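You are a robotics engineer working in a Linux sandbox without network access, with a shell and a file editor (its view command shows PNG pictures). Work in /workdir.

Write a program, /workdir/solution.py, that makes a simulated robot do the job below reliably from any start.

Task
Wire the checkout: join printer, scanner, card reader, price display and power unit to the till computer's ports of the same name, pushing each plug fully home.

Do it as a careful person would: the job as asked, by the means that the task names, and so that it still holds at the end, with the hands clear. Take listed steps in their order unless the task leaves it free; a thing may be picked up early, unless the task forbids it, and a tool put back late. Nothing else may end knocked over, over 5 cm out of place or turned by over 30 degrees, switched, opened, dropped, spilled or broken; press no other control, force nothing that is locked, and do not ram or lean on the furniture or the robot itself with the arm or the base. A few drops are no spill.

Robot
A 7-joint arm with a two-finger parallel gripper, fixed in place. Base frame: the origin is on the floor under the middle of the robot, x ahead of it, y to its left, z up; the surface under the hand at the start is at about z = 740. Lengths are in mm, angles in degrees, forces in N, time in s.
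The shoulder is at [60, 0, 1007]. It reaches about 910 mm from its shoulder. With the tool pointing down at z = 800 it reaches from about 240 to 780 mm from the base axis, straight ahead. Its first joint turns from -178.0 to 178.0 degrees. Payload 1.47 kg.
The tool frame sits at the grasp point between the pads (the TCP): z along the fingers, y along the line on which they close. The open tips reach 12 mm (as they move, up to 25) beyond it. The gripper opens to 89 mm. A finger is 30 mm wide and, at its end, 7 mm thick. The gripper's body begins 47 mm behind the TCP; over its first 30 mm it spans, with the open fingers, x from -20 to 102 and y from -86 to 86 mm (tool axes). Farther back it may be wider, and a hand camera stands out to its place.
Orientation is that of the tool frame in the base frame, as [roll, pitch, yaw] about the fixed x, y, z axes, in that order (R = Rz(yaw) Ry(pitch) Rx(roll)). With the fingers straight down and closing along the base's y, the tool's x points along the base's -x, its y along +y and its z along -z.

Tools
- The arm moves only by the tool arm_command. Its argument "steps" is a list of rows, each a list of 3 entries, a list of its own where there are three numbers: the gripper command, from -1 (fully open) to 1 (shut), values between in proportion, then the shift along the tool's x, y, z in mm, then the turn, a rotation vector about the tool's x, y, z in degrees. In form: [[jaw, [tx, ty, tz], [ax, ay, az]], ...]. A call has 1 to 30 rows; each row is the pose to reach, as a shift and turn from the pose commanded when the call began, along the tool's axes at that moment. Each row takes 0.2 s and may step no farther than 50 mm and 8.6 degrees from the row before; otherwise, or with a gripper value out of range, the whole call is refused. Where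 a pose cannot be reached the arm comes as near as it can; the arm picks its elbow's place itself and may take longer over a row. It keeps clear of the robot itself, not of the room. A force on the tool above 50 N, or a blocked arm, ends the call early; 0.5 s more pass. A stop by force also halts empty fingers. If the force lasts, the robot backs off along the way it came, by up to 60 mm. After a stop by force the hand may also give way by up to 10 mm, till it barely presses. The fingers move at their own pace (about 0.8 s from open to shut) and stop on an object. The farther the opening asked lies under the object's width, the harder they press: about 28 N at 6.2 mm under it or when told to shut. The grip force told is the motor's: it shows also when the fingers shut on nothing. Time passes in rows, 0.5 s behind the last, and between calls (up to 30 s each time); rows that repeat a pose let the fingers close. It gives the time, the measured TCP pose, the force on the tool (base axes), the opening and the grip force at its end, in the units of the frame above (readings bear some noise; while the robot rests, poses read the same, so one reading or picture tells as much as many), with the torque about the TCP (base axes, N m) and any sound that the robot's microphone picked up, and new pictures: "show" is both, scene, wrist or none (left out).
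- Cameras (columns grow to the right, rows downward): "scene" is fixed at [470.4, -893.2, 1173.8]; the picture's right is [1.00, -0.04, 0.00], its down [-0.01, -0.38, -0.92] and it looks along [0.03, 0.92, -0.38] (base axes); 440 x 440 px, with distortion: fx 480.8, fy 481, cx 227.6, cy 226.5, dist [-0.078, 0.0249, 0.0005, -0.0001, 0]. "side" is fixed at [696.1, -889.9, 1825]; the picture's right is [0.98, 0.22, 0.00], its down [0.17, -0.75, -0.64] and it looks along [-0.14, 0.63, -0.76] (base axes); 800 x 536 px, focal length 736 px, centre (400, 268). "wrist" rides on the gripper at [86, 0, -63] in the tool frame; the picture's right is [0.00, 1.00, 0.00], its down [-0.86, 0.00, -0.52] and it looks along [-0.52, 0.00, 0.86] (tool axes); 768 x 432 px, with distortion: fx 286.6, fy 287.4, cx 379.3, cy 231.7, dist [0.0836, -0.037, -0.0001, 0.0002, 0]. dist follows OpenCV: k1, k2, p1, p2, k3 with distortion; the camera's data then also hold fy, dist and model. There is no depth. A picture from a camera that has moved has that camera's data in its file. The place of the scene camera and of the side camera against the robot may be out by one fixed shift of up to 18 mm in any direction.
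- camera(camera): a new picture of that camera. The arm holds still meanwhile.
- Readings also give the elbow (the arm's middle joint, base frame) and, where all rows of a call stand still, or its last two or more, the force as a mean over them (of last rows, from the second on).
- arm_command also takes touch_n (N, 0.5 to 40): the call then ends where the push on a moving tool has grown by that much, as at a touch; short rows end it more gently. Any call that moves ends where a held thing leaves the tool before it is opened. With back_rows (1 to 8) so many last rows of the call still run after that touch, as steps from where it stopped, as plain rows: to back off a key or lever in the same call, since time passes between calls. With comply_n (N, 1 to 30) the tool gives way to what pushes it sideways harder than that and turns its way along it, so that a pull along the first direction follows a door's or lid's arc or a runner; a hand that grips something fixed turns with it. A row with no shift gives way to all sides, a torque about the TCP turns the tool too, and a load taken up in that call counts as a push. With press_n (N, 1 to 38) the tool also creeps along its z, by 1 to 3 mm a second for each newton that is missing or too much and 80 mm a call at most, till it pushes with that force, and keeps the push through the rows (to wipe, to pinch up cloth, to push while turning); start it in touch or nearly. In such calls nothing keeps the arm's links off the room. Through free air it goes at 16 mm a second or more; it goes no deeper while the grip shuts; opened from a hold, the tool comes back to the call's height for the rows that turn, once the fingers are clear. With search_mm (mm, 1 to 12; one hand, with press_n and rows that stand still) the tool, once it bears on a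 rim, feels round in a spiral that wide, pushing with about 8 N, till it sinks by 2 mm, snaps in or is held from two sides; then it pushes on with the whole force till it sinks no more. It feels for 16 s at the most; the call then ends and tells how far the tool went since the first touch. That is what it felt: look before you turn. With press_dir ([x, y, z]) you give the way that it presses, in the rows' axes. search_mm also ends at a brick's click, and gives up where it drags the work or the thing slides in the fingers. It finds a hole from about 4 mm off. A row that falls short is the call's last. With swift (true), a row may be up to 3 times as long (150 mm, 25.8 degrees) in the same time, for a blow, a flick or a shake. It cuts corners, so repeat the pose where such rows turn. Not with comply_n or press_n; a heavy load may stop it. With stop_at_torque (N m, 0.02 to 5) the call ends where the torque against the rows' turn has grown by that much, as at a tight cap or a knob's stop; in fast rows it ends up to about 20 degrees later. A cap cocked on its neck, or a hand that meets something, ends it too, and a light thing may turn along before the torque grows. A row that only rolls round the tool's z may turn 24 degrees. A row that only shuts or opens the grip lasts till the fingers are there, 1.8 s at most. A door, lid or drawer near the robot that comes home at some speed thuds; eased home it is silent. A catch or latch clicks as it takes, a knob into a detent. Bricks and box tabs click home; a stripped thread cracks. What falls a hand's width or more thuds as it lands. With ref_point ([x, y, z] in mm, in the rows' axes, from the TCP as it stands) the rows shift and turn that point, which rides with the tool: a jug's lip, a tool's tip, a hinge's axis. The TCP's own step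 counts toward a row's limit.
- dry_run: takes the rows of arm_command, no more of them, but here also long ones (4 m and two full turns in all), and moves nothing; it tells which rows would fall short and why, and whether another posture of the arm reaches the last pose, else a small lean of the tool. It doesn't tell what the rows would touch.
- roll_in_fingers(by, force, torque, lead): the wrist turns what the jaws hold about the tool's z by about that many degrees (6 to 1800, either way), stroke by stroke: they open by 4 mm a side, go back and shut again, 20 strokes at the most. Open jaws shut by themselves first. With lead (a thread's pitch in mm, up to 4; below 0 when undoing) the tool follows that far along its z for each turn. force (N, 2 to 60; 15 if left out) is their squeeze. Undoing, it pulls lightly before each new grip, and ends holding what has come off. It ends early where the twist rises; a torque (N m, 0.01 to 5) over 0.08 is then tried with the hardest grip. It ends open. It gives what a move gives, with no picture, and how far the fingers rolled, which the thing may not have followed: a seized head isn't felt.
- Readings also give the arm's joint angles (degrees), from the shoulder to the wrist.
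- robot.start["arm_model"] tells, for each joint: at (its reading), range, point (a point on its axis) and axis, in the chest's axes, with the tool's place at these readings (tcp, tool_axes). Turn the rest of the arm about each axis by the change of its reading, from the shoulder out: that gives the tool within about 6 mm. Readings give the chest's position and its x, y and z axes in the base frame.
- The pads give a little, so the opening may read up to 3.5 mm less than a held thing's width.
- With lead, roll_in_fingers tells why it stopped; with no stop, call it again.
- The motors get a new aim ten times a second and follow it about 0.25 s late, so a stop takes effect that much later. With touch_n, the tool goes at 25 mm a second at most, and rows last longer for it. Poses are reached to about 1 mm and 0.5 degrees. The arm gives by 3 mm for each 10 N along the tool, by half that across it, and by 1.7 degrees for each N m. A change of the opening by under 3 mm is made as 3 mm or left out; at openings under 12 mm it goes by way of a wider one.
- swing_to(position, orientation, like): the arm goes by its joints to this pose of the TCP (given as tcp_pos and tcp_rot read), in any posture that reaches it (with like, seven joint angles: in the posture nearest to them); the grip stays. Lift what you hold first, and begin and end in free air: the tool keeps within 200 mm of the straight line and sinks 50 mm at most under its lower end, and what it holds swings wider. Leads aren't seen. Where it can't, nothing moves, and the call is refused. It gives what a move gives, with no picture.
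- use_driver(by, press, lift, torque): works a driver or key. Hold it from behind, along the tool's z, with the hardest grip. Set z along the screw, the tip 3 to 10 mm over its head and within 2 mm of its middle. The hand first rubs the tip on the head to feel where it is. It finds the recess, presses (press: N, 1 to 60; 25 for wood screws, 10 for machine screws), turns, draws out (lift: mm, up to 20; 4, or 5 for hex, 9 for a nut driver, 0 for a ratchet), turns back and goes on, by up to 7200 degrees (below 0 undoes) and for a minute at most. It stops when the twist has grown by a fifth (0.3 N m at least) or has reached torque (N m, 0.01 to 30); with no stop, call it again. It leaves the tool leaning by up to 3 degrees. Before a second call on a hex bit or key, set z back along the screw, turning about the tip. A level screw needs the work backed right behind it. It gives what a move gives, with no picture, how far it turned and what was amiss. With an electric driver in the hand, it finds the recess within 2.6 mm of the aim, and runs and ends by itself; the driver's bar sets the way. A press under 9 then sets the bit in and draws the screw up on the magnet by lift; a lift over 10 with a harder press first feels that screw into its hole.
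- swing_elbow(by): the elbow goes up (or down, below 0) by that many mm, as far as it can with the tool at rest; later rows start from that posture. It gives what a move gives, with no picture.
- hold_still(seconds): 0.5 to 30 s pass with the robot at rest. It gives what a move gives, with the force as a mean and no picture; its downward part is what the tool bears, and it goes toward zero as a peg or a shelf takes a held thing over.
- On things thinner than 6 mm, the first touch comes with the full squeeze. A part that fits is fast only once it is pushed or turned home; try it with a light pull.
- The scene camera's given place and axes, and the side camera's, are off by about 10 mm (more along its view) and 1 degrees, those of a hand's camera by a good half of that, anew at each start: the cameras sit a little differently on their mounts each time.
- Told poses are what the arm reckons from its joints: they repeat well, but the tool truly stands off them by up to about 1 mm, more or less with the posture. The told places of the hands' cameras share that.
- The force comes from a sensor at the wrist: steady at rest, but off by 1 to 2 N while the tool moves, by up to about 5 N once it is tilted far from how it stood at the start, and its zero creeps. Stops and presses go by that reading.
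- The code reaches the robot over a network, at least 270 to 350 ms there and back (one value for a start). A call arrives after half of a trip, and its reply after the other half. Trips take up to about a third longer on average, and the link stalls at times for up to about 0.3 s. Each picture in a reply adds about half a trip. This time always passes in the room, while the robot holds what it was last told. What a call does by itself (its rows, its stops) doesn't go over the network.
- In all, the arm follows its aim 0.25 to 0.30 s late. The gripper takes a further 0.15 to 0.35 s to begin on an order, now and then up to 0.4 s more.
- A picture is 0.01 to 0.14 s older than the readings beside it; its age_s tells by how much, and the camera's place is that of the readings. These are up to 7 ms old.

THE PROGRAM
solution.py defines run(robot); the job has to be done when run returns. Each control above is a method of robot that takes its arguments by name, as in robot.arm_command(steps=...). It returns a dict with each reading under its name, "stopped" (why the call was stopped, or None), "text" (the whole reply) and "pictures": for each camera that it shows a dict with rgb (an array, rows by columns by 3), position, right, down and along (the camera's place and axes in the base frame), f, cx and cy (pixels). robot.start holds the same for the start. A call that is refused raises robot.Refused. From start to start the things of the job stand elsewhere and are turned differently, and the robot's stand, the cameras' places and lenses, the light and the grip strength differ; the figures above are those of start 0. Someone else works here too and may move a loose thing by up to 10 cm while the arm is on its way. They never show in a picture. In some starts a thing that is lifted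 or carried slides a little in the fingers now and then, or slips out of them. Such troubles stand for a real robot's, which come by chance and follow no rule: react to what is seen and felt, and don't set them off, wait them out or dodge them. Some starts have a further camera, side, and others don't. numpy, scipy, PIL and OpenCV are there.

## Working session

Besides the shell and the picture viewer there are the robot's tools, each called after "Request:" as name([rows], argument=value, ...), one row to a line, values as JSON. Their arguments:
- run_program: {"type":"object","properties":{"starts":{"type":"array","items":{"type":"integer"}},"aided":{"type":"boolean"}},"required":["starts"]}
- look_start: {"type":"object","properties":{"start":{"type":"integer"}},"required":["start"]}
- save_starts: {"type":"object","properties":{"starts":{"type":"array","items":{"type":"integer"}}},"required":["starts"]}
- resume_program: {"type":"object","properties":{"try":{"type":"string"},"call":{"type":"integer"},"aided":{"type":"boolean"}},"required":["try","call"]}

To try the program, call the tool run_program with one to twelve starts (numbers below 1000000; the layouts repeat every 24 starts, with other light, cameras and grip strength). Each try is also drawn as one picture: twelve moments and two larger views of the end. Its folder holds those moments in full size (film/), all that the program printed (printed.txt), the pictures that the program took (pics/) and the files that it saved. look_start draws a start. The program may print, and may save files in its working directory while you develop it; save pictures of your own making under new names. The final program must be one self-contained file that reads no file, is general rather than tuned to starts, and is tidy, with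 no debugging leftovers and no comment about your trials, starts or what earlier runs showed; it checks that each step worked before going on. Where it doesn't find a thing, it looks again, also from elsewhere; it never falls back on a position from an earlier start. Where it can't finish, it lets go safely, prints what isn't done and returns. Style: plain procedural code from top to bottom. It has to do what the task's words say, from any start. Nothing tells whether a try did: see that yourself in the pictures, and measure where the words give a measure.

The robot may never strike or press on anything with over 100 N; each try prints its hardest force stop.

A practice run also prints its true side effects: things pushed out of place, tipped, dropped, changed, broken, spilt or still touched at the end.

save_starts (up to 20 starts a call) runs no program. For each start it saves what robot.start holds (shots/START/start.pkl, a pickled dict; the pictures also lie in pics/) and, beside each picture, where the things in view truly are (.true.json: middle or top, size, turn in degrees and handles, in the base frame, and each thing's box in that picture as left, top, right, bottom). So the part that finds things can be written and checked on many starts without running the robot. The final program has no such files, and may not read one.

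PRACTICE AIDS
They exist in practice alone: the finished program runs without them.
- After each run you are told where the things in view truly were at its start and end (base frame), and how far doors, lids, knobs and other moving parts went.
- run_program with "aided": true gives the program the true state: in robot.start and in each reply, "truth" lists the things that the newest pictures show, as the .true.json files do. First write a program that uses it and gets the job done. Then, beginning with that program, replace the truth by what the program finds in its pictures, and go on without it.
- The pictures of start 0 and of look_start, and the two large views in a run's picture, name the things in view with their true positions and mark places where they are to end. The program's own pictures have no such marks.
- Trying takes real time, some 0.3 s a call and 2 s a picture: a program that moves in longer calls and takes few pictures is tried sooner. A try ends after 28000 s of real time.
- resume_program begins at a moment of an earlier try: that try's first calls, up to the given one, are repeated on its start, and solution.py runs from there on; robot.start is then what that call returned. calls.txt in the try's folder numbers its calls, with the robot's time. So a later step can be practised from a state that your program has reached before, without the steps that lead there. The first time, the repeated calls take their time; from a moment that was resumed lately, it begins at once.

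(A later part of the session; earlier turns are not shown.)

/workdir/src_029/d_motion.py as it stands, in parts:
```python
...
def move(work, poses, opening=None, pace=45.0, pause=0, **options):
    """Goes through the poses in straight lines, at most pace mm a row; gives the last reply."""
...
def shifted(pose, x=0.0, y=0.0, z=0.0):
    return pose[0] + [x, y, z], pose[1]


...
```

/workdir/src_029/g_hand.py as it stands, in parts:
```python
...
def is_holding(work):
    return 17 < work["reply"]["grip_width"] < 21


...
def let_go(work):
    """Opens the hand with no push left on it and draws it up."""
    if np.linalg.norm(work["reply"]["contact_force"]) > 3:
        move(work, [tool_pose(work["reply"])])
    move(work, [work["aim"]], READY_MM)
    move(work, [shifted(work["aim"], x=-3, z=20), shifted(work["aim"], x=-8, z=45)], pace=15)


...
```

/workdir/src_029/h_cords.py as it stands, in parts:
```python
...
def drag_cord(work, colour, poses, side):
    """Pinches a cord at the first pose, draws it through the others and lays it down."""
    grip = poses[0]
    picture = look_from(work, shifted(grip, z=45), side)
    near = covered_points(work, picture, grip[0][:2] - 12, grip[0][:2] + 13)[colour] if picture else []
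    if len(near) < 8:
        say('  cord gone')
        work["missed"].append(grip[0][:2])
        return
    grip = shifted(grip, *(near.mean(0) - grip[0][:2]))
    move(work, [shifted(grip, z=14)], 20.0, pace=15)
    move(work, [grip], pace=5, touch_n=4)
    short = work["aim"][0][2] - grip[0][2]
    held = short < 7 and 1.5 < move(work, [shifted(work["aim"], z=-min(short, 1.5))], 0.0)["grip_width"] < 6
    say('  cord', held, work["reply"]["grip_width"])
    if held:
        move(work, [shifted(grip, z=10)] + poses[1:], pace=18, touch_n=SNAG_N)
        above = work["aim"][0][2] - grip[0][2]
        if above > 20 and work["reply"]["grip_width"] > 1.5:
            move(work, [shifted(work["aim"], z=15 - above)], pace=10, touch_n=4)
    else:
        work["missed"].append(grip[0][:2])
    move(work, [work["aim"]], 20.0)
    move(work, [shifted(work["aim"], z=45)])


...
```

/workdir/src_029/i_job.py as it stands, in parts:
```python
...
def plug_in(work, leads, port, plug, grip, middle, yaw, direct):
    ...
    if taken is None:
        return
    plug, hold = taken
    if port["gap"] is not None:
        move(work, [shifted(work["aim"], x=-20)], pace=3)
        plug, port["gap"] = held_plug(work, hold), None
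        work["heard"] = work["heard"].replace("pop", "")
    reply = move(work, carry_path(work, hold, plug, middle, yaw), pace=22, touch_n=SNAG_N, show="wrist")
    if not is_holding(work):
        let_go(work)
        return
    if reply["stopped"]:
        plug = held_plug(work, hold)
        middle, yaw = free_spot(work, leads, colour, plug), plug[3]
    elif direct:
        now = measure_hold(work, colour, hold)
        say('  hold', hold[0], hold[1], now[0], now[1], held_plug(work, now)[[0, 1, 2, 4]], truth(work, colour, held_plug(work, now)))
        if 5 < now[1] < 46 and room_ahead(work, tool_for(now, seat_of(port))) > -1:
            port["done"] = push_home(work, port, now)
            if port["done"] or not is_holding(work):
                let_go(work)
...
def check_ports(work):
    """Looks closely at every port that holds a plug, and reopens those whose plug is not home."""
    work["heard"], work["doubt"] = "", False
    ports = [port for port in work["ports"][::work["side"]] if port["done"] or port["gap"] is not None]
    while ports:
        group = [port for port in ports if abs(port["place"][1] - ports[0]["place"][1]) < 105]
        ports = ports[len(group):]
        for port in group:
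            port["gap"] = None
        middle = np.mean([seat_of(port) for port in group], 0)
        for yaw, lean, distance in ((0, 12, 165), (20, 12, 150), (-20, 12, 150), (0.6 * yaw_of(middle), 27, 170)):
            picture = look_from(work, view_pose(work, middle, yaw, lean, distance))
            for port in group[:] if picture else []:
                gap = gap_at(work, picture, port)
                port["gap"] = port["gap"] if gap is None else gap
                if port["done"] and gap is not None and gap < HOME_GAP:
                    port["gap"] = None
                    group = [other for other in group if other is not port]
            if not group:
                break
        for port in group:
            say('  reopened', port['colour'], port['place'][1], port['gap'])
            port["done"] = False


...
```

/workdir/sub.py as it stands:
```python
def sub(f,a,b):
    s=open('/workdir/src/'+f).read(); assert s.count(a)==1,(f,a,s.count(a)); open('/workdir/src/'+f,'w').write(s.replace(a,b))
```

View /workdir/tmp/a.png

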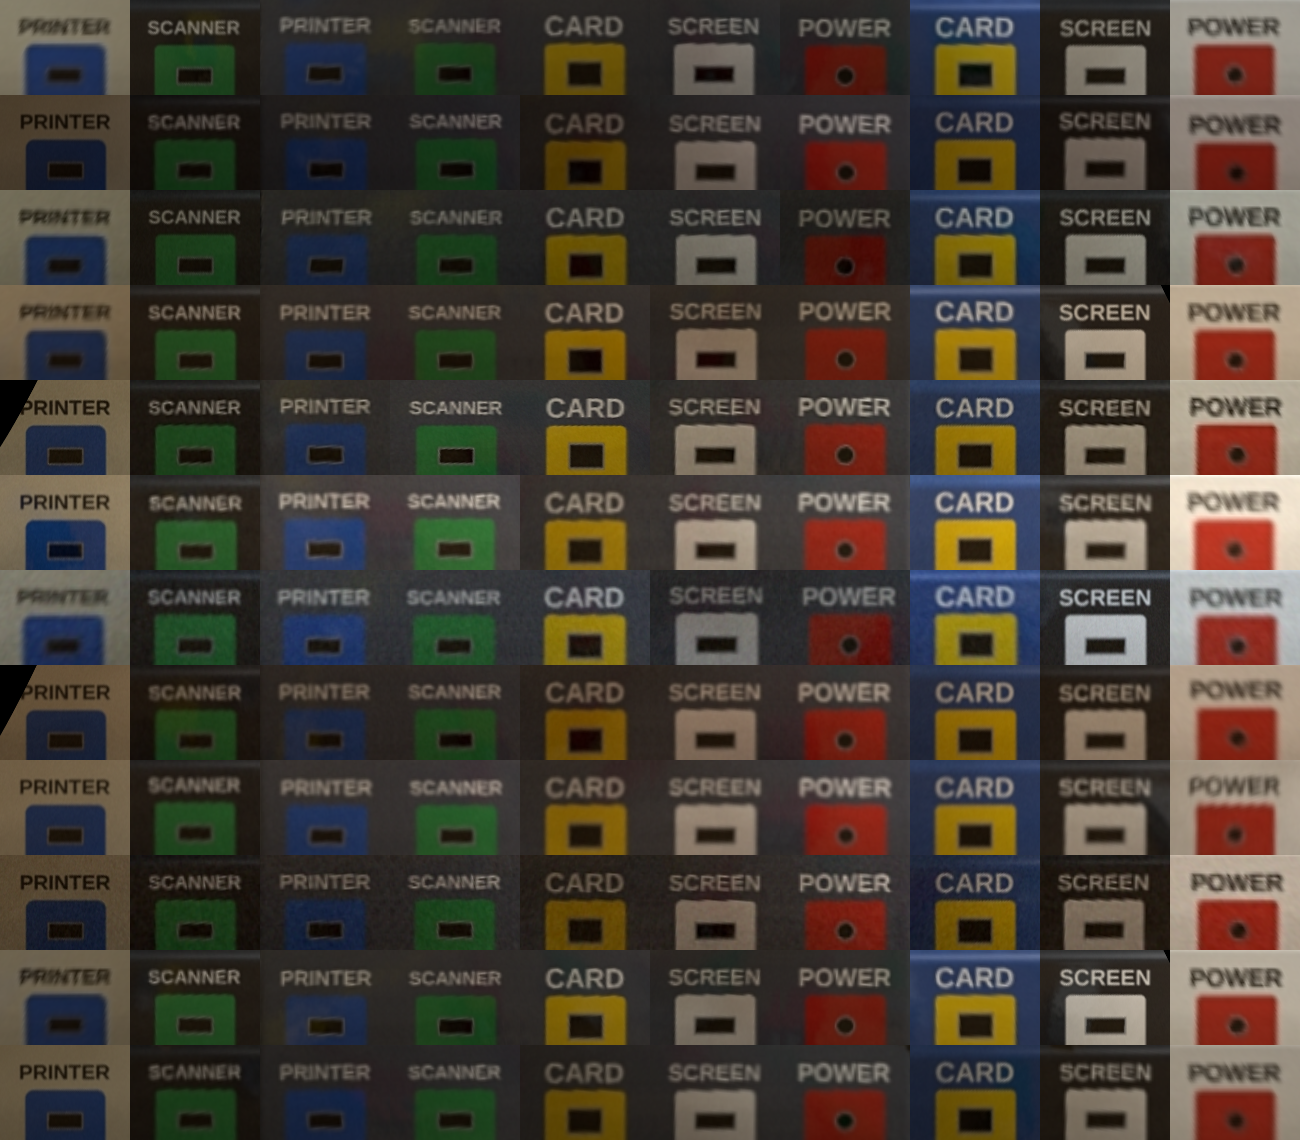

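Request:
run_program(starts=[168,169,170,171,172,173,174,175,176,189,190,191])

```text
start 168: the program ran to its end; ended at 810 s after 341 calls; force stops 0; side effects: none; picture: runs/030_start168/film.png
truly, at the start (base frame, mm): blue lead middle [473.0, 233.0, 743.0]; blue plug middle [599.0, 213.0, 746.0], turned -121.0 degrees; blue plug middle [550.0, 131.0, 746.0], turned -121.0 degrees; green lead middle [409.0, -72.0, 743.0]; green plug middle [528.0, -31.0, 747.0], turned -102.0 degrees; green plug middle [526.0, -127.0, 746.0], turned -92.0 degrees; yellow lead middle [538.0, -3.0, 743.0]; yellow plug middle [660.0, 45.0, 746.0], turned -82.0 degrees; yellow plug middle [657.0, -50.0, 746.0], turned -90.0 degrees; white lead middle [491.0, -415.0, 743.0]; white plug middle [563.0, -310.0, 746.0], turned -57.0 degrees; white plug middle [616.0, -390.0, 746.0], turned -57.0 degrees; red lead middle [559.0, 29.0, 744.0]; red plug middle [671.0, 90.0, 746.0], turned -83.0 degrees; red plug middle [684.0, -5.0, 746.0], turned -83.0 degrees; orange gum box middle [508.0, -560.0, 758.0], turned -92.0 degrees
truly, at the end (base frame, mm): blue lead middle [590.0, 169.0, 753.0]; blue plug middle [696.0, 285.0, 771.0], turned -89.0 degrees; blue plug middle [696.0, 58.0, 771.0], turned -91.0 degrees; green lead middle [581.0, 88.0, 753.0]; green plug middle [695.0, 155.0, 771.0], turned -89.0 degrees; green plug middle [696.0, 12.0, 771.0], turned -90.0 degrees; yellow lead middle [585.0, -127.0, 753.0]; yellow plug middle [698.0, -35.0, 770.0], turned -90.0 degrees; yellow plug middle [698.0, -225.0, 771.0], turned -90.0 degrees; white lead middle [594.0, -199.0, 754.0]; white plug middle [696.0, -81.0, 771.0], turned -89.0 degrees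; white plug middle [696.0, -325.0, 771.0], turned -90.0 degrees; red lead middle [607.0, -275.0, 754.0]; red plug middle [696.0, -127.0, 771.0], turned -90.0 degrees; red plug middle [697.0, -422.0, 770.0], turned -90.0 degrees
All ten plugs are home.

start 169: the program ran to its end; ended at 935 s after 385 calls; force stops 0; side effects: none; picture: runs/030_start169/film.png
truly, at the start (base frame, mm): blue lead middle [531.0, 371.0, 743.0]; blue plug middle [654.0, 409.0, 746.0], turned -95.0 degrees; blue plug middle [645.0, 313.0, 746.0], turned -95.0 degrees; green lead middle [434.0, -36.0, 743.0]; green plug middle [536.0, 43.0, 747.0], turned -71.0 degrees; green plug middle [561.0, -48.0, 746.0], turned -74.0 degrees; yellow lead middle [469.0, 146.0, 743.0]; yellow plug middle [573.0, 233.0, 746.0], turned -68.0 degrees; yellow plug middle [591.0, 138.0, 747.0], turned -66.0 degrees; white lead middle [473.0, -181.0, 743.0]; white plug middle [583.0, -115.0, 746.0], turned -81.0 degrees; white plug middle [598.0, -210.0, 746.0], turned -81.0 degrees; red lead middle [544.0, 55.0, 743.0]; red plug middle [669.0, 85.0, 746.0], turned -96.0 degrees; red plug middle [656.0, -9.0, 746.0], turned -98.0 degrees; orange gum box middle [508.0, -460.0, 758.0], turned -92.0 degrees
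truly, at the end (base frame, mm): blue lead middle [590.0, 273.0, 753.0]; blue plug middle [696.0, 385.0, 770.0], turned -89.0 degrees; blue plug middle [696.0, 157.0, 771.0], turned -91.0 degrees; green lead middle [582.0, 187.0, 754.0]; green plug middle [696.0, 255.0, 771.0], turned -89.0 degrees; green plug middle [696.0, 111.0, 771.0], turned -90.0 degrees; yellow lead middle [586.0, -36.0, 752.0]; yellow plug middle [698.0, 65.0, 771.0], turned -90.0 degrees; yellow plug middle [698.0, -125.0, 770.0], turned -90.0 degrees; white lead middle [594.0, -104.0, 754.0]; white plug middle [696.0, 19.0, 771.0], turned -90.0 degrees; white plug middle [696.0, -225.0, 771.0], turned -91.0 degrees; red lead middle [607.0, -175.0, 754.0]; red plug middle [697.0, -27.0, 771.0], turned -90.0 degrees; red plug middle [696.0, -322.0, 770.0], turned -90.0 degrees
All ten plugs are home.

start 170: the program ran to its end; ended at 806 s after 316 calls; force stops 0; side effects: none; picture: runs/030_start170/film.png
truly, at the start (base frame, mm): blue lead middle [439.0, 180.0, 743.0]; blue plug middle [554.0, 237.0, 746.0], turned -86.0 degrees; blue plug middle [561.0, 141.0, 746.0], turned -86.0 degrees; green lead middle [530.0, -194.0, 743.0]; green plug middle [648.0, -146.0, 746.0], turned -90.0 degrees; green plug middle [649.0, -242.0, 746.0], turned -90.0 degrees; yellow lead middle [457.0, -40.0, 744.0]; yellow plug middle [549.0, 51.0, 746.0], turned -67.0 degrees; yellow plug middle [588.0, -37.0, 746.0], turned -69.0 degrees; white lead middle [532.0, -368.0, 743.0]; white plug middle [660.0, -360.0, 746.0], turned -108.0 degrees; white plug middle [630.0, -451.0, 746.0], turned -108.0 degrees; red lead middle [553.0, -32.0, 743.0]; red plug middle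 [672.0, 25.0, 746.0], turned -86.0 degrees; red plug middle [670.0, -72.0, 746.0], turned -83.0 degrees
truly, at the end (base frame, mm): blue lead middle [590.0, 174.0, 754.0]; blue plug middle [696.0, 285.0, 771.0], turned -89.0 degrees; blue plug middle [696.0, 58.0, 771.0], turned -90.0 degrees; green lead middle [582.0, 79.0, 753.0]; green plug middle [696.0, 155.0, 771.0], turned -90.0 degrees; green plug middle [696.0, 11.0, 771.0], turned -90.0 degrees; yellow lead middle [586.0, -135.0, 750.0]; yellow plug middle [698.0, -35.0, 770.0], turned -90.0 degrees; yellow plug middle [698.0, -225.0, 770.0], turned -90.0 degrees; white lead middle [594.0, -203.0, 753.0]; white plug middle [696.0, -81.0, 771.0], turned -89.0 degrees; white plug middle [696.0, -325.0, 771.0], turned -91.0 degrees; red lead middle [608.0, -277.0, 754.0]; red plug middle [697.0, -127.0, 770.0], turned -90.0 degrees; red plug middle [697.0, -422.0, 771.0], turned -90.0 degrees
All ten plugs are home.

start 171: the program ran to its end; ended at 779 s after 311 calls; force stops 0; side effects: none; picture: runs/030_start171/film.png
truly, at the start (base frame, mm): blue lead middle [553.0, 194.0, 743.0]; blue plug middle [627.0, 299.0, 746.0], turned -57.0 degrees; blue plug middle [679.0, 218.0, 746.0], turned -57.0 degrees; green lead middle [511.0, -177.0, 743.0]; green plug middle [640.0, -189.0, 746.0], turned -118.0 degrees; green plug middle [594.0, -274.0, 746.0], turned -118.0 degrees; yellow lead middle [531.0, 66.0, 743.0]; yellow plug middle [632.0, 147.0, 746.0], turned -73.0 degrees; yellow plug middle [660.0, 55.0, 746.0], turned -73.0 degrees; white lead middle [511.0, -398.0, 743.0]; white plug middle [621.0, -332.0, 746.0], turned -81.0 degrees; white plug middle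 [636.0, -427.0, 746.0], turned -81.0 degrees; red lead middle [497.0, -63.0, 743.0]; red plug middle [621.0, -34.0, 746.0], turned -97.0 degrees; red plug middle [609.0, -128.0, 746.0], turned -102.0 degrees
truly, at the end (base frame, mm): blue lead middle [590.0, 172.0, 753.0]; blue plug middle [696.0, 285.0, 770.0], turned -89.0 degrees; blue plug middle [696.0, 57.0, 770.0], turned -90.0 degrees; green lead middle [582.0, 77.0, 752.0]; green plug middle [696.0, 155.0, 771.0], turned -90.0 degrees; green plug middle [696.0, 11.0, 771.0], turned -90.0 degrees; yellow lead middle [586.0, -135.0, 751.0]; yellow plug middle [698.0, -35.0, 770.0], turned -90.0 degrees; yellow plug middle [697.0, -225.0, 770.0], turned -90.0 degrees; white lead middle [593.0, -203.0, 753.0]; white plug middle [696.0, -81.0, 771.0], turned -89.0 degrees; white plug middle [696.0, -325.0, 771.0], turned -91.0 degrees; red lead middle [607.0, -276.0, 754.0]; red plug middle [696.0, -127.0, 770.0], turned -90.0 degrees; red plug middle [697.0, -422.0, 771.0], turned -90.0 degrees
All ten plugs are home.

start 172: the program ran to its end; ended at 837 s after 333 calls; force stops 0; side effects: none; picture: runs/030_start172/film.png
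truly, at the start (base frame, mm): blue lead middle [513.0, 227.0, 743.0]; blue plug middle [622.0, 295.0, 746.0], turned -80.0 degrees; blue plug middle [639.0, 201.0, 746.0], turned -80.0 degrees; green lead middle [414.0, -102.0, 743.0]; green plug middle [541.0, -83.0, 746.0], turned -104.0 degrees; green plug middle [518.0, -177.0, 746.0], turned -104.0 degrees; yellow lead middle [511.0, 68.0, 743.0]; yellow plug middle [623.0, 135.0, 746.0], turned -81.0 degrees; yellow plug middle [638.0, 40.0, 746.0], turned -81.0 degrees; white lead middle [416.0, -271.0, 743.0]; white plug middle [542.0, -254.0, 746.0], turned -104.0 degrees; white plug middle [519.0, -347.0, 746.0], turned -104.0 degrees; red lead middle [541.0, -208.0, 745.0]; red plug middle [646.0, -137.0, 746.0], turned -81.0 degrees; red plug middle [661.0, -231.0, 746.0], turned -81.0 degrees
truly, at the end (base frame, mm): blue lead middle [590.0, 119.0, 753.0]; blue plug middle [696.0, 235.0, 771.0], turned -89.0 degrees; blue plug middle [696.0, 7.0, 771.0], turned -91.0 degrees; green lead middle [581.0, 38.0, 754.0]; green plug middle [696.0, 105.0, 771.0], turned -89.0 degrees; green plug middle [696.0, -39.0, 771.0], turned -90.0 degrees; yellow lead middle [586.0, -184.0, 751.0]; yellow plug middle [698.0, -85.0, 770.0], turned -90.0 degrees; yellow plug middle [698.0, -275.0, 770.0], turned -90.0 degrees; white lead middle [595.0, -251.0, 754.0]; white plug middle [696.0, -131.0, 771.0], turned -90.0 degrees; white plug middle [696.0, -375.0, 770.0], turned -91.0 degrees; red lead middle [607.0, -324.0, 753.0]; red plug middle [696.0, -177.0, 770.0], turned -90.0 degrees; red plug middle [696.0, -471.0, 770.0], turned -91.0 degrees
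All ten plugs are home.

start 173: the program ran to its end; ended at 828 s after 311 calls; force stops 0; side effects: none; picture: runs/030_start173/film.png
truly, at the start (base frame, mm): blue lead middle [437.0, 377.0, 744.0]; blue plug middle [550.0, 433.0, 746.0], turned -84.0 degrees; blue plug middle [560.0, 348.0, 747.0], turned -87.0 degrees; green lead middle [534.0, -6.0, 743.0]; green plug middle [652.0, 29.0, 746.0], turned -90.0 degrees; green plug middle [651.0, -65.0, 746.0], turned -103.0 degrees; yellow lead middle [547.0, 358.0, 743.0]; yellow plug middle [676.0, 365.0, 746.0], turned -108.0 degrees; yellow plug middle [646.0, 274.0, 746.0], turned -108.0 degrees; white lead middle [544.0, -128.0, 743.0]; white plug middle [674.0, -116.0, 746.0], turned -101.0 degrees; white plug middle [643.0, -205.0, 746.0], turned -111.0 degrees; red lead middle [513.0, 167.0, 743.0]; red plug middle [627.0, 225.0, 746.0], turned -85.0 degrees; red plug middle [636.0, 130.0, 746.0], turned -85.0 degrees
truly, at the end (base frame, mm): blue lead middle [592.0, 375.0, 751.0]; blue plug middle [696.0, 485.0, 770.0], turned -89.0 degrees; blue plug middle [696.0, 257.0, 771.0], turned -90.0 degrees; green lead middle [583.0, 275.0, 753.0]; green plug middle [696.0, 355.0, 771.0], turned -89.0 degrees; green plug middle [696.0, 211.0, 771.0], turned -90.0 degrees; yellow lead middle [586.0, 66.0, 751.0]; yellow plug middle [697.0, 165.0, 770.0], turned -90.0 degrees; yellow plug middle [698.0, -25.0, 770.0], turned -90.0 degrees; white lead middle [594.0, -2.0, 754.0]; white plug middle [696.0, 119.0, 771.0], turned -89.0 degrees; white plug middle [696.0, -125.0, 771.0], turned -90.0 degrees; red lead middle [606.0, -76.0, 754.0]; red plug middle [695.0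, 73.0, 771.0], turned -90.0 degrees; red plug middle [696.0, -222.0, 771.0], turned -90.0 degrees; orange gum box middle [508.0, -360.0, 758.0], turned -92.0 degrees
All ten plugs are home.

start 174: the program ran to its end; ended at 833 s after 331 calls; force stops 0; side effects: none; picture: runs/030_start174/film.png
truly, at the start (base frame, mm): blue lead middle [526.0, 327.0, 743.0]; blue plug middle [652.0, 308.0, 746.0], turned -121.0 degrees; blue plug middle [603.0, 225.0, 746.0], turned -121.0 degrees; green lead middle [451.0, -157.0, 743.0]; green plug middle [524.0, -52.0, 747.0], turned -57.0 degrees; green plug middle [577.0, -132.0, 746.0], turned -57.0 degrees; yellow lead middle [541.0, 108.0, 743.0]; yellow plug middle [667.0, 142.0, 746.0], turned -97.0 degrees; yellow plug middle [655.0, 46.0, 746.0], turned -97.0 degrees; white lead middle [509.0, -304.0, 743.0]; white plug middle [637.0, -318.0, 746.0], turned -118.0 degrees; white plug middle [592.0, -402.0, 746.0], turned -118.0 degrees; red lead middle [567.0, -79.0, 746.0]; red plug middle [688.0, -66.0, 746.0], turned -99.0 degrees; red plug middle [673.0, -161.0, 746.0], turned -99.0 degrees
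truly, at the end (base frame, mm): blue lead middle [590.0, 174.0, 753.0]; blue plug middle [696.0, 285.0, 771.0], turned -89.0 degrees; blue plug middle [696.0, 58.0, 771.0], turned -91.0 degrees; green lead middle [582.0, 89.0, 753.0]; green plug middle [696.0, 155.0, 771.0], turned -89.0 degrees; green plug middle [696.0, 11.0, 771.0], turned -90.0 degrees; yellow lead middle [586.0, -134.0, 751.0]; yellow plug middle [698.0, -35.0, 770.0], turned -90.0 degrees; yellow plug middle [698.0, -224.0, 770.0], turned -90.0 degrees; white lead middle [593.0, -202.0, 754.0]; white plug middle [696.0, -81.0, 771.0], turned -89.0 degrees; white plug middle [696.0, -325.0, 771.0], turned -91.0 degrees; red lead middle [606.0, -271.0, 757.0]; red plug middle [696.0, -127.0, 770.0], turned -89.0 degrees; red plug middle [696.0, -421.0, 771.0], turned -91.0 degrees
All ten plugs are home.

start 175: the program ran to its end; ended at 890 s after 337 calls; force stops 0; side effects: none; picture: runs/030_start175/film.png
truly, at the start (base frame, mm): blue lead middle [492.0, 351.0, 743.0]; blue plug middle [620.0, 351.0, 746.0], turned -112.0 degrees; blue plug middle [584.0, 262.0, 746.0], turned -112.0 degrees; green lead middle [554.0, -192.0, 743.0]; green plug middle [648.0, -105.0, 746.0], turned -69.0 degrees; green plug middle [682.0, -194.0, 746.0], turned -69.0 degrees; yellow lead middle [547.0, 178.0, 744.0]; yellow plug middle [664.0, 233.0, 746.0], turned -85.0 degrees; yellow plug middle [671.0, 137.0, 746.0], turned -85.0 degrees; white lead middle [420.0, -225.0, 743.0]; white plug middle [543.0, -190.0, 747.0], turned -96.0 degrees; white plug middle [533.0, -285.0, 746.0], turned -96.0 degrees; red lead middle [510.0, 76.0, 743.0]; red plug middle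 [635.0, 70.0, 746.0], turned -117.0 degrees; red plug middle [600.0, -19.0, 746.0], turned -114.0 degrees
truly, at the end (base frame, mm): blue lead middle [590.0, 223.0, 752.0]; blue plug middle [696.0, 335.0, 770.0], turned -89.0 degrees; blue plug middle [696.0, 108.0, 771.0], turned -91.0 degrees; green lead middle [583.0, 124.0, 752.0]; green plug middle [696.0, 205.0, 771.0], turned -89.0 degrees; green plug middle [696.0, 61.0, 771.0], turned -90.0 degrees; yellow lead middle [585.0, -74.0, 751.0]; yellow plug middle [698.0, 15.0, 770.0], turned -89.0 degrees; yellow plug middle [697.0, -175.0, 770.0], turned -90.0 degrees; white lead middle [594.0, -148.0, 753.0]; white plug middle [696.0, -31.0, 771.0], turned -89.0 degrees; white plug middle [696.0, -275.0, 771.0], turned -90.0 degrees; red lead middle [607.0, -223.0, 753.0]; red plug middle [697.0, -77.0, 770.0], turned -90.0 degrees; red plug middle [696.0, -372.0, 770.0], turned -90.0 degrees
All ten plugs are home.

start 176: the program ran to its end; ended at 917 s after 356 calls; force stops 0; side effects: none; picture: runs/030_start176/film.png
truly, at the start (base frame, mm): blue lead middle [484.0, 283.0, 743.0]; blue plug middle [601.0, 334.0, 746.0], turned -89.0 degrees; blue plug middle [604.0, 238.0, 746.0], turned -89.0 degrees; green lead middle [427.0, -49.0, 743.0]; green plug middle [555.0, -54.0, 746.0], turned -114.0 degrees; green plug middle [516.0, -142.0, 746.0], turned -114.0 degrees; yellow lead middle [560.0, 131.0, 743.0]; yellow plug middle [685.0, 167.0, 746.0], turned -96.0 degrees; yellow plug middle [675.0, 71.0, 746.0], turned -96.0 degrees; white lead middle [523.0, -357.0, 743.0]; white plug middle [651.0, -362.0, 746.0], turned -114.0 degrees; white plug middle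 [612.0, -450.0, 746.0], turned -114.0 degrees; red lead middle [578.0, -149.0, 745.0]; red plug middle [646.0, -55.0, 746.0], turned -62.0 degrees; red plug middle [691.0, -140.0, 746.0], turned -61.0 degrees
truly, at the end (base frame, mm): blue lead middle [590.0, 173.0, 753.0]; blue plug middle [696.0, 285.0, 770.0], turned -89.0 degrees; blue plug middle [696.0, 58.0, 770.0], turned -90.0 degrees; green lead middle [582.0, 90.0, 753.0]; green plug middle [696.0, 155.0, 770.0], turned -89.0 degrees; green plug middle [696.0, 11.0, 771.0], turned -90.0 degrees; yellow lead middle [586.0, -135.0, 751.0]; yellow plug middle [698.0, -35.0, 770.0], turned -90.0 degrees; yellow plug middle [699.0, -225.0, 770.0], turned -90.0 degrees; white lead middle [594.0, -203.0, 752.0]; white plug middle [696.0, -81.0, 770.0], turned -90.0 degrees; white plug middle [696.0, -325.0, 771.0], turned -90.0 degrees; red lead middle [612.0, -269.0, 753.0]; red plug middle [696.0, -127.0, 770.0], turned -90.0 degrees; red plug middle [696.0, -422.0, 770.0], turned -90.0 degrees
All ten plugs are home.

start 189: the program ran to its end; ended at 885 s after 349 calls; force stops 0; side effects: none; picture: runs/030_start189/film.png
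truly, at the start (base frame, mm): blue lead middle [524.0, 267.0, 743.0]; blue plug middle [645.0, 309.0, 746.0], turned -93.0 degrees; blue plug middle [640.0, 213.0, 746.0], turned -93.0 degrees; green lead middle [524.0, -238.0, 743.0]; green plug middle [623.0, -159.0, 746.0], turned -74.0 degrees; green plug middle [652.0, -250.0, 746.0], turned -74.0 degrees; yellow lead middle [554.0, 140.0, 743.0]; yellow plug middle [684.0, 129.0, 746.0], turned -117.0 degrees; yellow plug middle [641.0, 43.0, 746.0], turned -117.0 degrees; white lead middle [462.0, -272.0, 744.0]; white plug middle [574.0, -211.0, 746.0], turned -83.0 degrees; white plug middle [587.0, -306.0, 746.0], turned -82.0 degrees; red lead middle [541.0, -56.0, 743.0]; red plug middle [662.0, -13.0, 746.0], turned -92.0 degrees; red plug middle [658.0, -109.0, 746.0], turned -92.0 degrees
truly, at the end (base frame, mm): blue lead middle [590.0, 172.0, 752.0]; blue plug middle [696.0, 284.0, 770.0], turned -88.0 degrees; blue plug middle [696.0, 57.0, 770.0], turned -91.0 degrees; green lead middle [582.0, 76.0, 753.0]; green plug middle [695.0, 155.0, 771.0], turned -90.0 degrees; green plug middle [696.0, 11.0, 771.0], turned -90.0 degrees; yellow lead middle [586.0, -135.0, 751.0]; yellow plug middle [698.0, -35.0, 771.0], turned -90.0 degrees; yellow plug middle [698.0, -225.0, 770.0], turned -90.0 degrees; white lead middle [595.0, -197.0, 753.0]; white plug middle [696.0, -81.0, 771.0], turned -89.0 degrees; white plug middle [696.0, -325.0, 771.0], turned -90.0 degrees; red lead middle [607.0, -275.0, 754.0]; red plug middle [696.0, -127.0, 771.0], turned -90.0 degrees; red plug middle [696.0, -422.0, 771.0], turned -91.0 degrees
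All ten plugs are home.

start 190: the program ran to its end; ended at 840 s after 324 calls; force stops 0; side effects: none; picture: runs/030_start190/film.png
truly, at the start (base frame, mm): blue lead middle [529.0, 349.0, 743.0]; blue plug middle [657.0, 352.0, 746.0], turned -110.0 degrees; blue plug middle [623.0, 262.0, 746.0], turned -110.0 degrees; green lead middle [485.0, -82.0, 744.0]; green plug middle [607.0, -108.0, 746.0], turned -119.0 degrees; green plug middle [558.0, -189.0, 746.0], turned -122.0 degrees; yellow lead middle [523.0, 174.0, 743.0]; yellow plug middle [652.0, 188.0, 746.0], turned -105.0 degrees; yellow plug middle [627.0, 96.0, 746.0], turned -105.0 degrees; white lead middle [543.0, -374.0, 743.0]; white plug middle [624.0, -275.0, 746.0], turned -62.0 degrees; white plug middle [670.0, -359.0, 746.0], turned -62.0 degrees; red lead middle [511.0, 2.0, 743.0]; red plug middle [633.0, 40.0, 746.0], turned -91.0 degrees; red plug middle [626.0, -54.0, 746.0], turned -98.0 degrees
truly, at the end (base frame, mm): blue lead middle [590.0, 224.0, 753.0]; blue plug middle [696.0, 335.0, 770.0], turned -89.0 degrees; blue plug middle [696.0, 108.0, 770.0], turned -90.0 degrees; green lead middle [582.0, 137.0, 753.0]; green plug middle [695.0, 205.0, 771.0], turned -89.0 degrees; green plug middle [696.0, 62.0, 771.0], turned -90.0 degrees; yellow lead middle [586.0, -84.0, 751.0]; yellow plug middle [698.0, 15.0, 770.0], turned -90.0 degrees; yellow plug middle [698.0, -174.0, 770.0], turned -90.0 degrees; white lead middle [594.0, -152.0, 753.0]; white plug middle [696.0, -31.0, 770.0], turned -90.0 degrees; white plug middle [696.0, -275.0, 770.0], turned -90.0 degrees; red lead middle [606.0, -225.0, 754.0]; red plug middle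 [696.0, -77.0, 770.0], turned -90.0 degrees; red plug middle [696.0, -372.0, 771.0], turned -90.0 degrees
All ten plugs are home.

start 191: the program ran to its end; ended at 946 s after 361 calls; force stops 0; side effects: none; picture: runs/030_start191/film.png
truly, at the start (base frame, mm): blue lead middle [419.0, 282.0, 744.0]; blue plug middle [519.0, 387.0, 746.0], turned -59.0 degrees; blue plug middle [527.0, 283.0, 746.0], turned -56.0 degrees; green lead middle [509.0, -173.0, 743.0]; green plug middle [618.0, -88.0, 746.0], turned -65.0 degrees; green plug middle [626.0, -189.0, 746.0], turned -70.0 degrees; yellow lead middle [457.0, 177.0, 744.0]; yellow plug middle [567.0, 230.0, 746.0], turned -88.0 degrees; yellow plug middle [588.0, 136.0, 746.0], turned -90.0 degrees; white lead middle [543.0, -285.0, 743.0]; white plug middle [666.0, -254.0, 746.0], turned -96.0 degrees; white plug middle [654.0, -350.0, 746.0], turned -99.0 degrees; red lead middle [516.0, 61.0, 743.0]; red plug middle [640.0, 92.0, 746.0], turned -98.0 degrees; red plug middle [627.0, -3.0, 746.0], turned -98.0 degrees
truly, at the end (base frame, mm): blue lead middle [591.0, 266.0, 752.0]; blue plug middle [696.0, 385.0, 771.0], turned -89.0 degrees; blue plug middle [695.0, 158.0, 770.0], turned -90.0 degrees; green lead middle [583.0, 174.0, 753.0]; green plug middle [696.0, 255.0, 771.0], turned -89.0 degrees; green plug middle [696.0, 111.0, 771.0], turned -90.0 degrees; yellow lead middle [586.0, -34.0, 751.0]; yellow plug middle [697.0, 65.0, 770.0], turned -90.0 degrees; yellow plug middle [698.0, -125.0, 770.0], turned -90.0 degrees; white lead middle [594.0, -104.0, 753.0]; white plug middle [695.0, 19.0, 771.0], turned -89.0 degrees; white plug middle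 [696.0, -225.0, 771.0], turned -90.0 degrees; red lead middle [606.0, -175.0, 754.0]; red plug middle [695.0, -27.0, 770.0], turned -90.0 degrees; red plug middle [697.0, -322.0, 770.0], turned -90.0 degrees
All ten plugs are home.
```

```bash
cd /workdir; cp solution.py final_030.py; ls runs/030_start168; head -30 runs/030_start168/calls.txt | cut -c1-260; cat runs/030_start168/printed.txt
```

```text
calls.txt
film
film.png
pics
printed.txt
solution.py
1 3.3 s swing_to
2 5.2 s arm_command
3 7.8 s arm_command
4 10.3 s arm_command
5 13.7 s arm_command
6 15.9 s arm_command
7 19.3 s arm_command
8 21.5 s arm_command
9 23.5 s arm_command
10 30.8 s swing_to
11 32.4 s arm_command
12 34.8 s arm_command
13 37.2 s arm_command
14 39.4 s arm_command
15 42.8 s arm_command
16 45.0 s arm_command
17 48.5 s arm_command
18 50.6 s arm_command
19 64.7 s arm_command
20 66.7 s swing_to
21 66.9 s camera
22 68.7 s swing_to
23 68.9 s camera
24 71.5 s swing_to
25 71.8 s camera
26 82.3 s arm_command
27 83.9 s arm_command
28 85.4 s arm_command
29 86.8 s arm_command
30 104.0 s arm_command
All ten plugs are home.
```

```bash
cd /workdir; cat devlog.py | head -70; grep -h -o 'heard: .*' runs/02[5-9]_*/log.txt | sort | uniq -c; grep -c "left the tool" runs/02[569]_*/log.txt | grep -v ':0'
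```

```text
import pickle, numpy as np, time, os, json
OUT=open('log.txt','w'); L=[]; STEPS=[]; T0=time.time(); SP=[]
def say(*a):
    OUT.write(' '.join(np.array2string(np.round(x,1),suppress_small=True,max_line_width=300,formatter={'float_kind':lambda v:'%g'%v}) if isinstance(x,np.ndarray) else ('%.2f'%x if isinstance(x,float) else str(x)) for x in a)+'\n'); OUT.flush()
KNOWN=('clock','tcp_pos','tcp_rot','contact_force','moment','grip_width','grasp_force','joint angles','elbow','chest position','chest axes',"joints allow a turn about the tool's z of",'mean force','stops so far','taken')
class Spy:
    def __init__(s,robot): s.r=robot; s.start=robot.start; s.Refused=robot.Refused; s.n=0; s.verbose=False; SP.append(s)
    def __getattr__(s,name):
        f=getattr(s.r,name)
        def g(**kw):
            r=f(**kw); s.n+=1; L.append((name,kw,r))
            extra=[l.replace('; the commanded pose is now the measured one','')[:150] for l in r['text'].split('\n') if l.split(':')[0] not in KNOWN]
            if (extra or s.verbose) and 'tcp_pos' in r: say('  #%d'%s.n,r['tcp_pos'],'F',r['contact_force'],'w',r['grip_width'],*extra)
            return r
        return g
def slim(work): return pickle.loads(pickle.dumps({k:v for k,v in (work or {}).items() if k not in('robot','reply')}))
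def save(work=None):
    say('end calls',len(L),'clock',max(r.get('clock',0) for _,_,r in L),'real %.0f cpu %.0f'%(time.time()-T0,time.process_time()),'done',''.join(p['colour'][0] if p['done'] else '-' for p in work['ports']))
    pickle.dump((L,slim(work),STEPS,SP[0].start.get('arm_model')),open('L.pkl','wb'))
def note_plan(*a): STEPS[-1][1]['plan']=a
def note_step(work,leads,views):
    STEPS.append((len(L),slim(work),leads)); STEPS[-1][1]['views']=views
    say('== step',len(STEPS),'call',len(L),' '.join(c[0]+':'+''.join('(%.0f,%.0f,%.0f)'%(p[0],p[1],p[3]) for p in l['plugs']) for c,l in leads.items() if l['plugs']),' '.join(t[0]+'/'+c[0] for c,l in leads.items() for t in l['under']))
def note_ports(work):
    STEPS.append((len(L),slim(work),None))
    say('ports',len(L),work['mount'],np.array([p['place'] for p in work['ports']]).mean(0),np.array([p['place'][1] for p in work['ports']]).round())
def truth(work,colour,near):
    T=[t for t in work['reply'].get('truth',[]) if t['name']==colour+' plug']
    if not T: return ''
    t=min(T,key=lambda t:np.linalg.norm(near[:3]-t['centre'])); return np.r_[t['centre'],(t['yaw']+270)%360-180,t['tilt']-90]
RESUME=json.load(open('/workdir/resume.json')) if os.path.exists('/workdir/resume.json') else None
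def restore(robot):
    D=pickle.load(open('/workdir/runs/%s/L.pkl'%RESUME['run'],'rb'))
    W=[w for n,w,l in D[2] if n==RESUME['call']][0] if len(D)>2 else dict(D[1],side=-1,ports=[dict(p,done=False) for p in D[1]['ports']])
    from scipy.spatial.transform import Rotation
    W.pop('views',0); W.pop('plan',0); W['drags']=dict.fromkeys(W['drags'],0)
    W.update(robot=robot,reply=robot.start,aim=(np.array(robot.start['tcp_pos'],float),Rotation.from_euler('xyz',robot.start['tcp_rot'],degrees=True).as_matrix()),heard='')
    return W
SEAT=[0,0]
      4 heard: pop
    366 heard: snap
runs/026_start136/log.txt:1
runs/026_start137/log.txt:1
runs/026_start140/log.txt:1
runs/029_start179/log.txt:1
runs/029_start187/log.txt:1
```

```bash
cd /workdir; python3 - <<'E'
from sub import sub
sub('h_cords.py','''        if above > 20 and work["reply"]["grip_width"] > 1.5:
            move(work, [shifted(work["aim"], z=15 - above)], pace=10, touch_n=4)
''','''        if work["reply"]["grip_width"] < 1.5:
            print(f"The {colour} cord slipped out of the fingers; looking at the table again.")
        elif above > 20:
            move(work, [shifted(work["aim"], z=15 - above)], pace=10, touch_n=4)
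''')
sub('i_job.py','''    if not is_holding(work):
        let_go(work)
        return
    if reply["stopped"]:''','''    if not is_holding(work):
        print(f"A {colour} plug slipped out of the fingers; looking at the table again.")
        let_go(work)
        return
    if reply["stopped"]:''')
sub('i_job.py','''            say('  reopened', port['colour'], port['place'][1], port['gap'])
''','''            say('  reopened', port['colour'], port['place'][1], port['gap'])
            print(f"A {port['colour']} plug doesn't look seated; taking it again.")
''')
E
./build.sh; python3 -c "print([ (n,n%24) for n in range(4800,4824)])"
```

```text
[(4800, 0), (4801, 1), (4802, 2), (4803, 3), (4804, 4), (4805, 5), (4806, 6), (4807, 7), (4808, 8), (4809, 9), (4810, 10), (4811, 11), (4812, 12), (4813, 13), (4814, 14), (4815, 15), (4816, 16), (4817, 17), (4818, 18), (4819, 19), (4820, 20), (4821, 21), (4822, 22), (4823, 23)]
```

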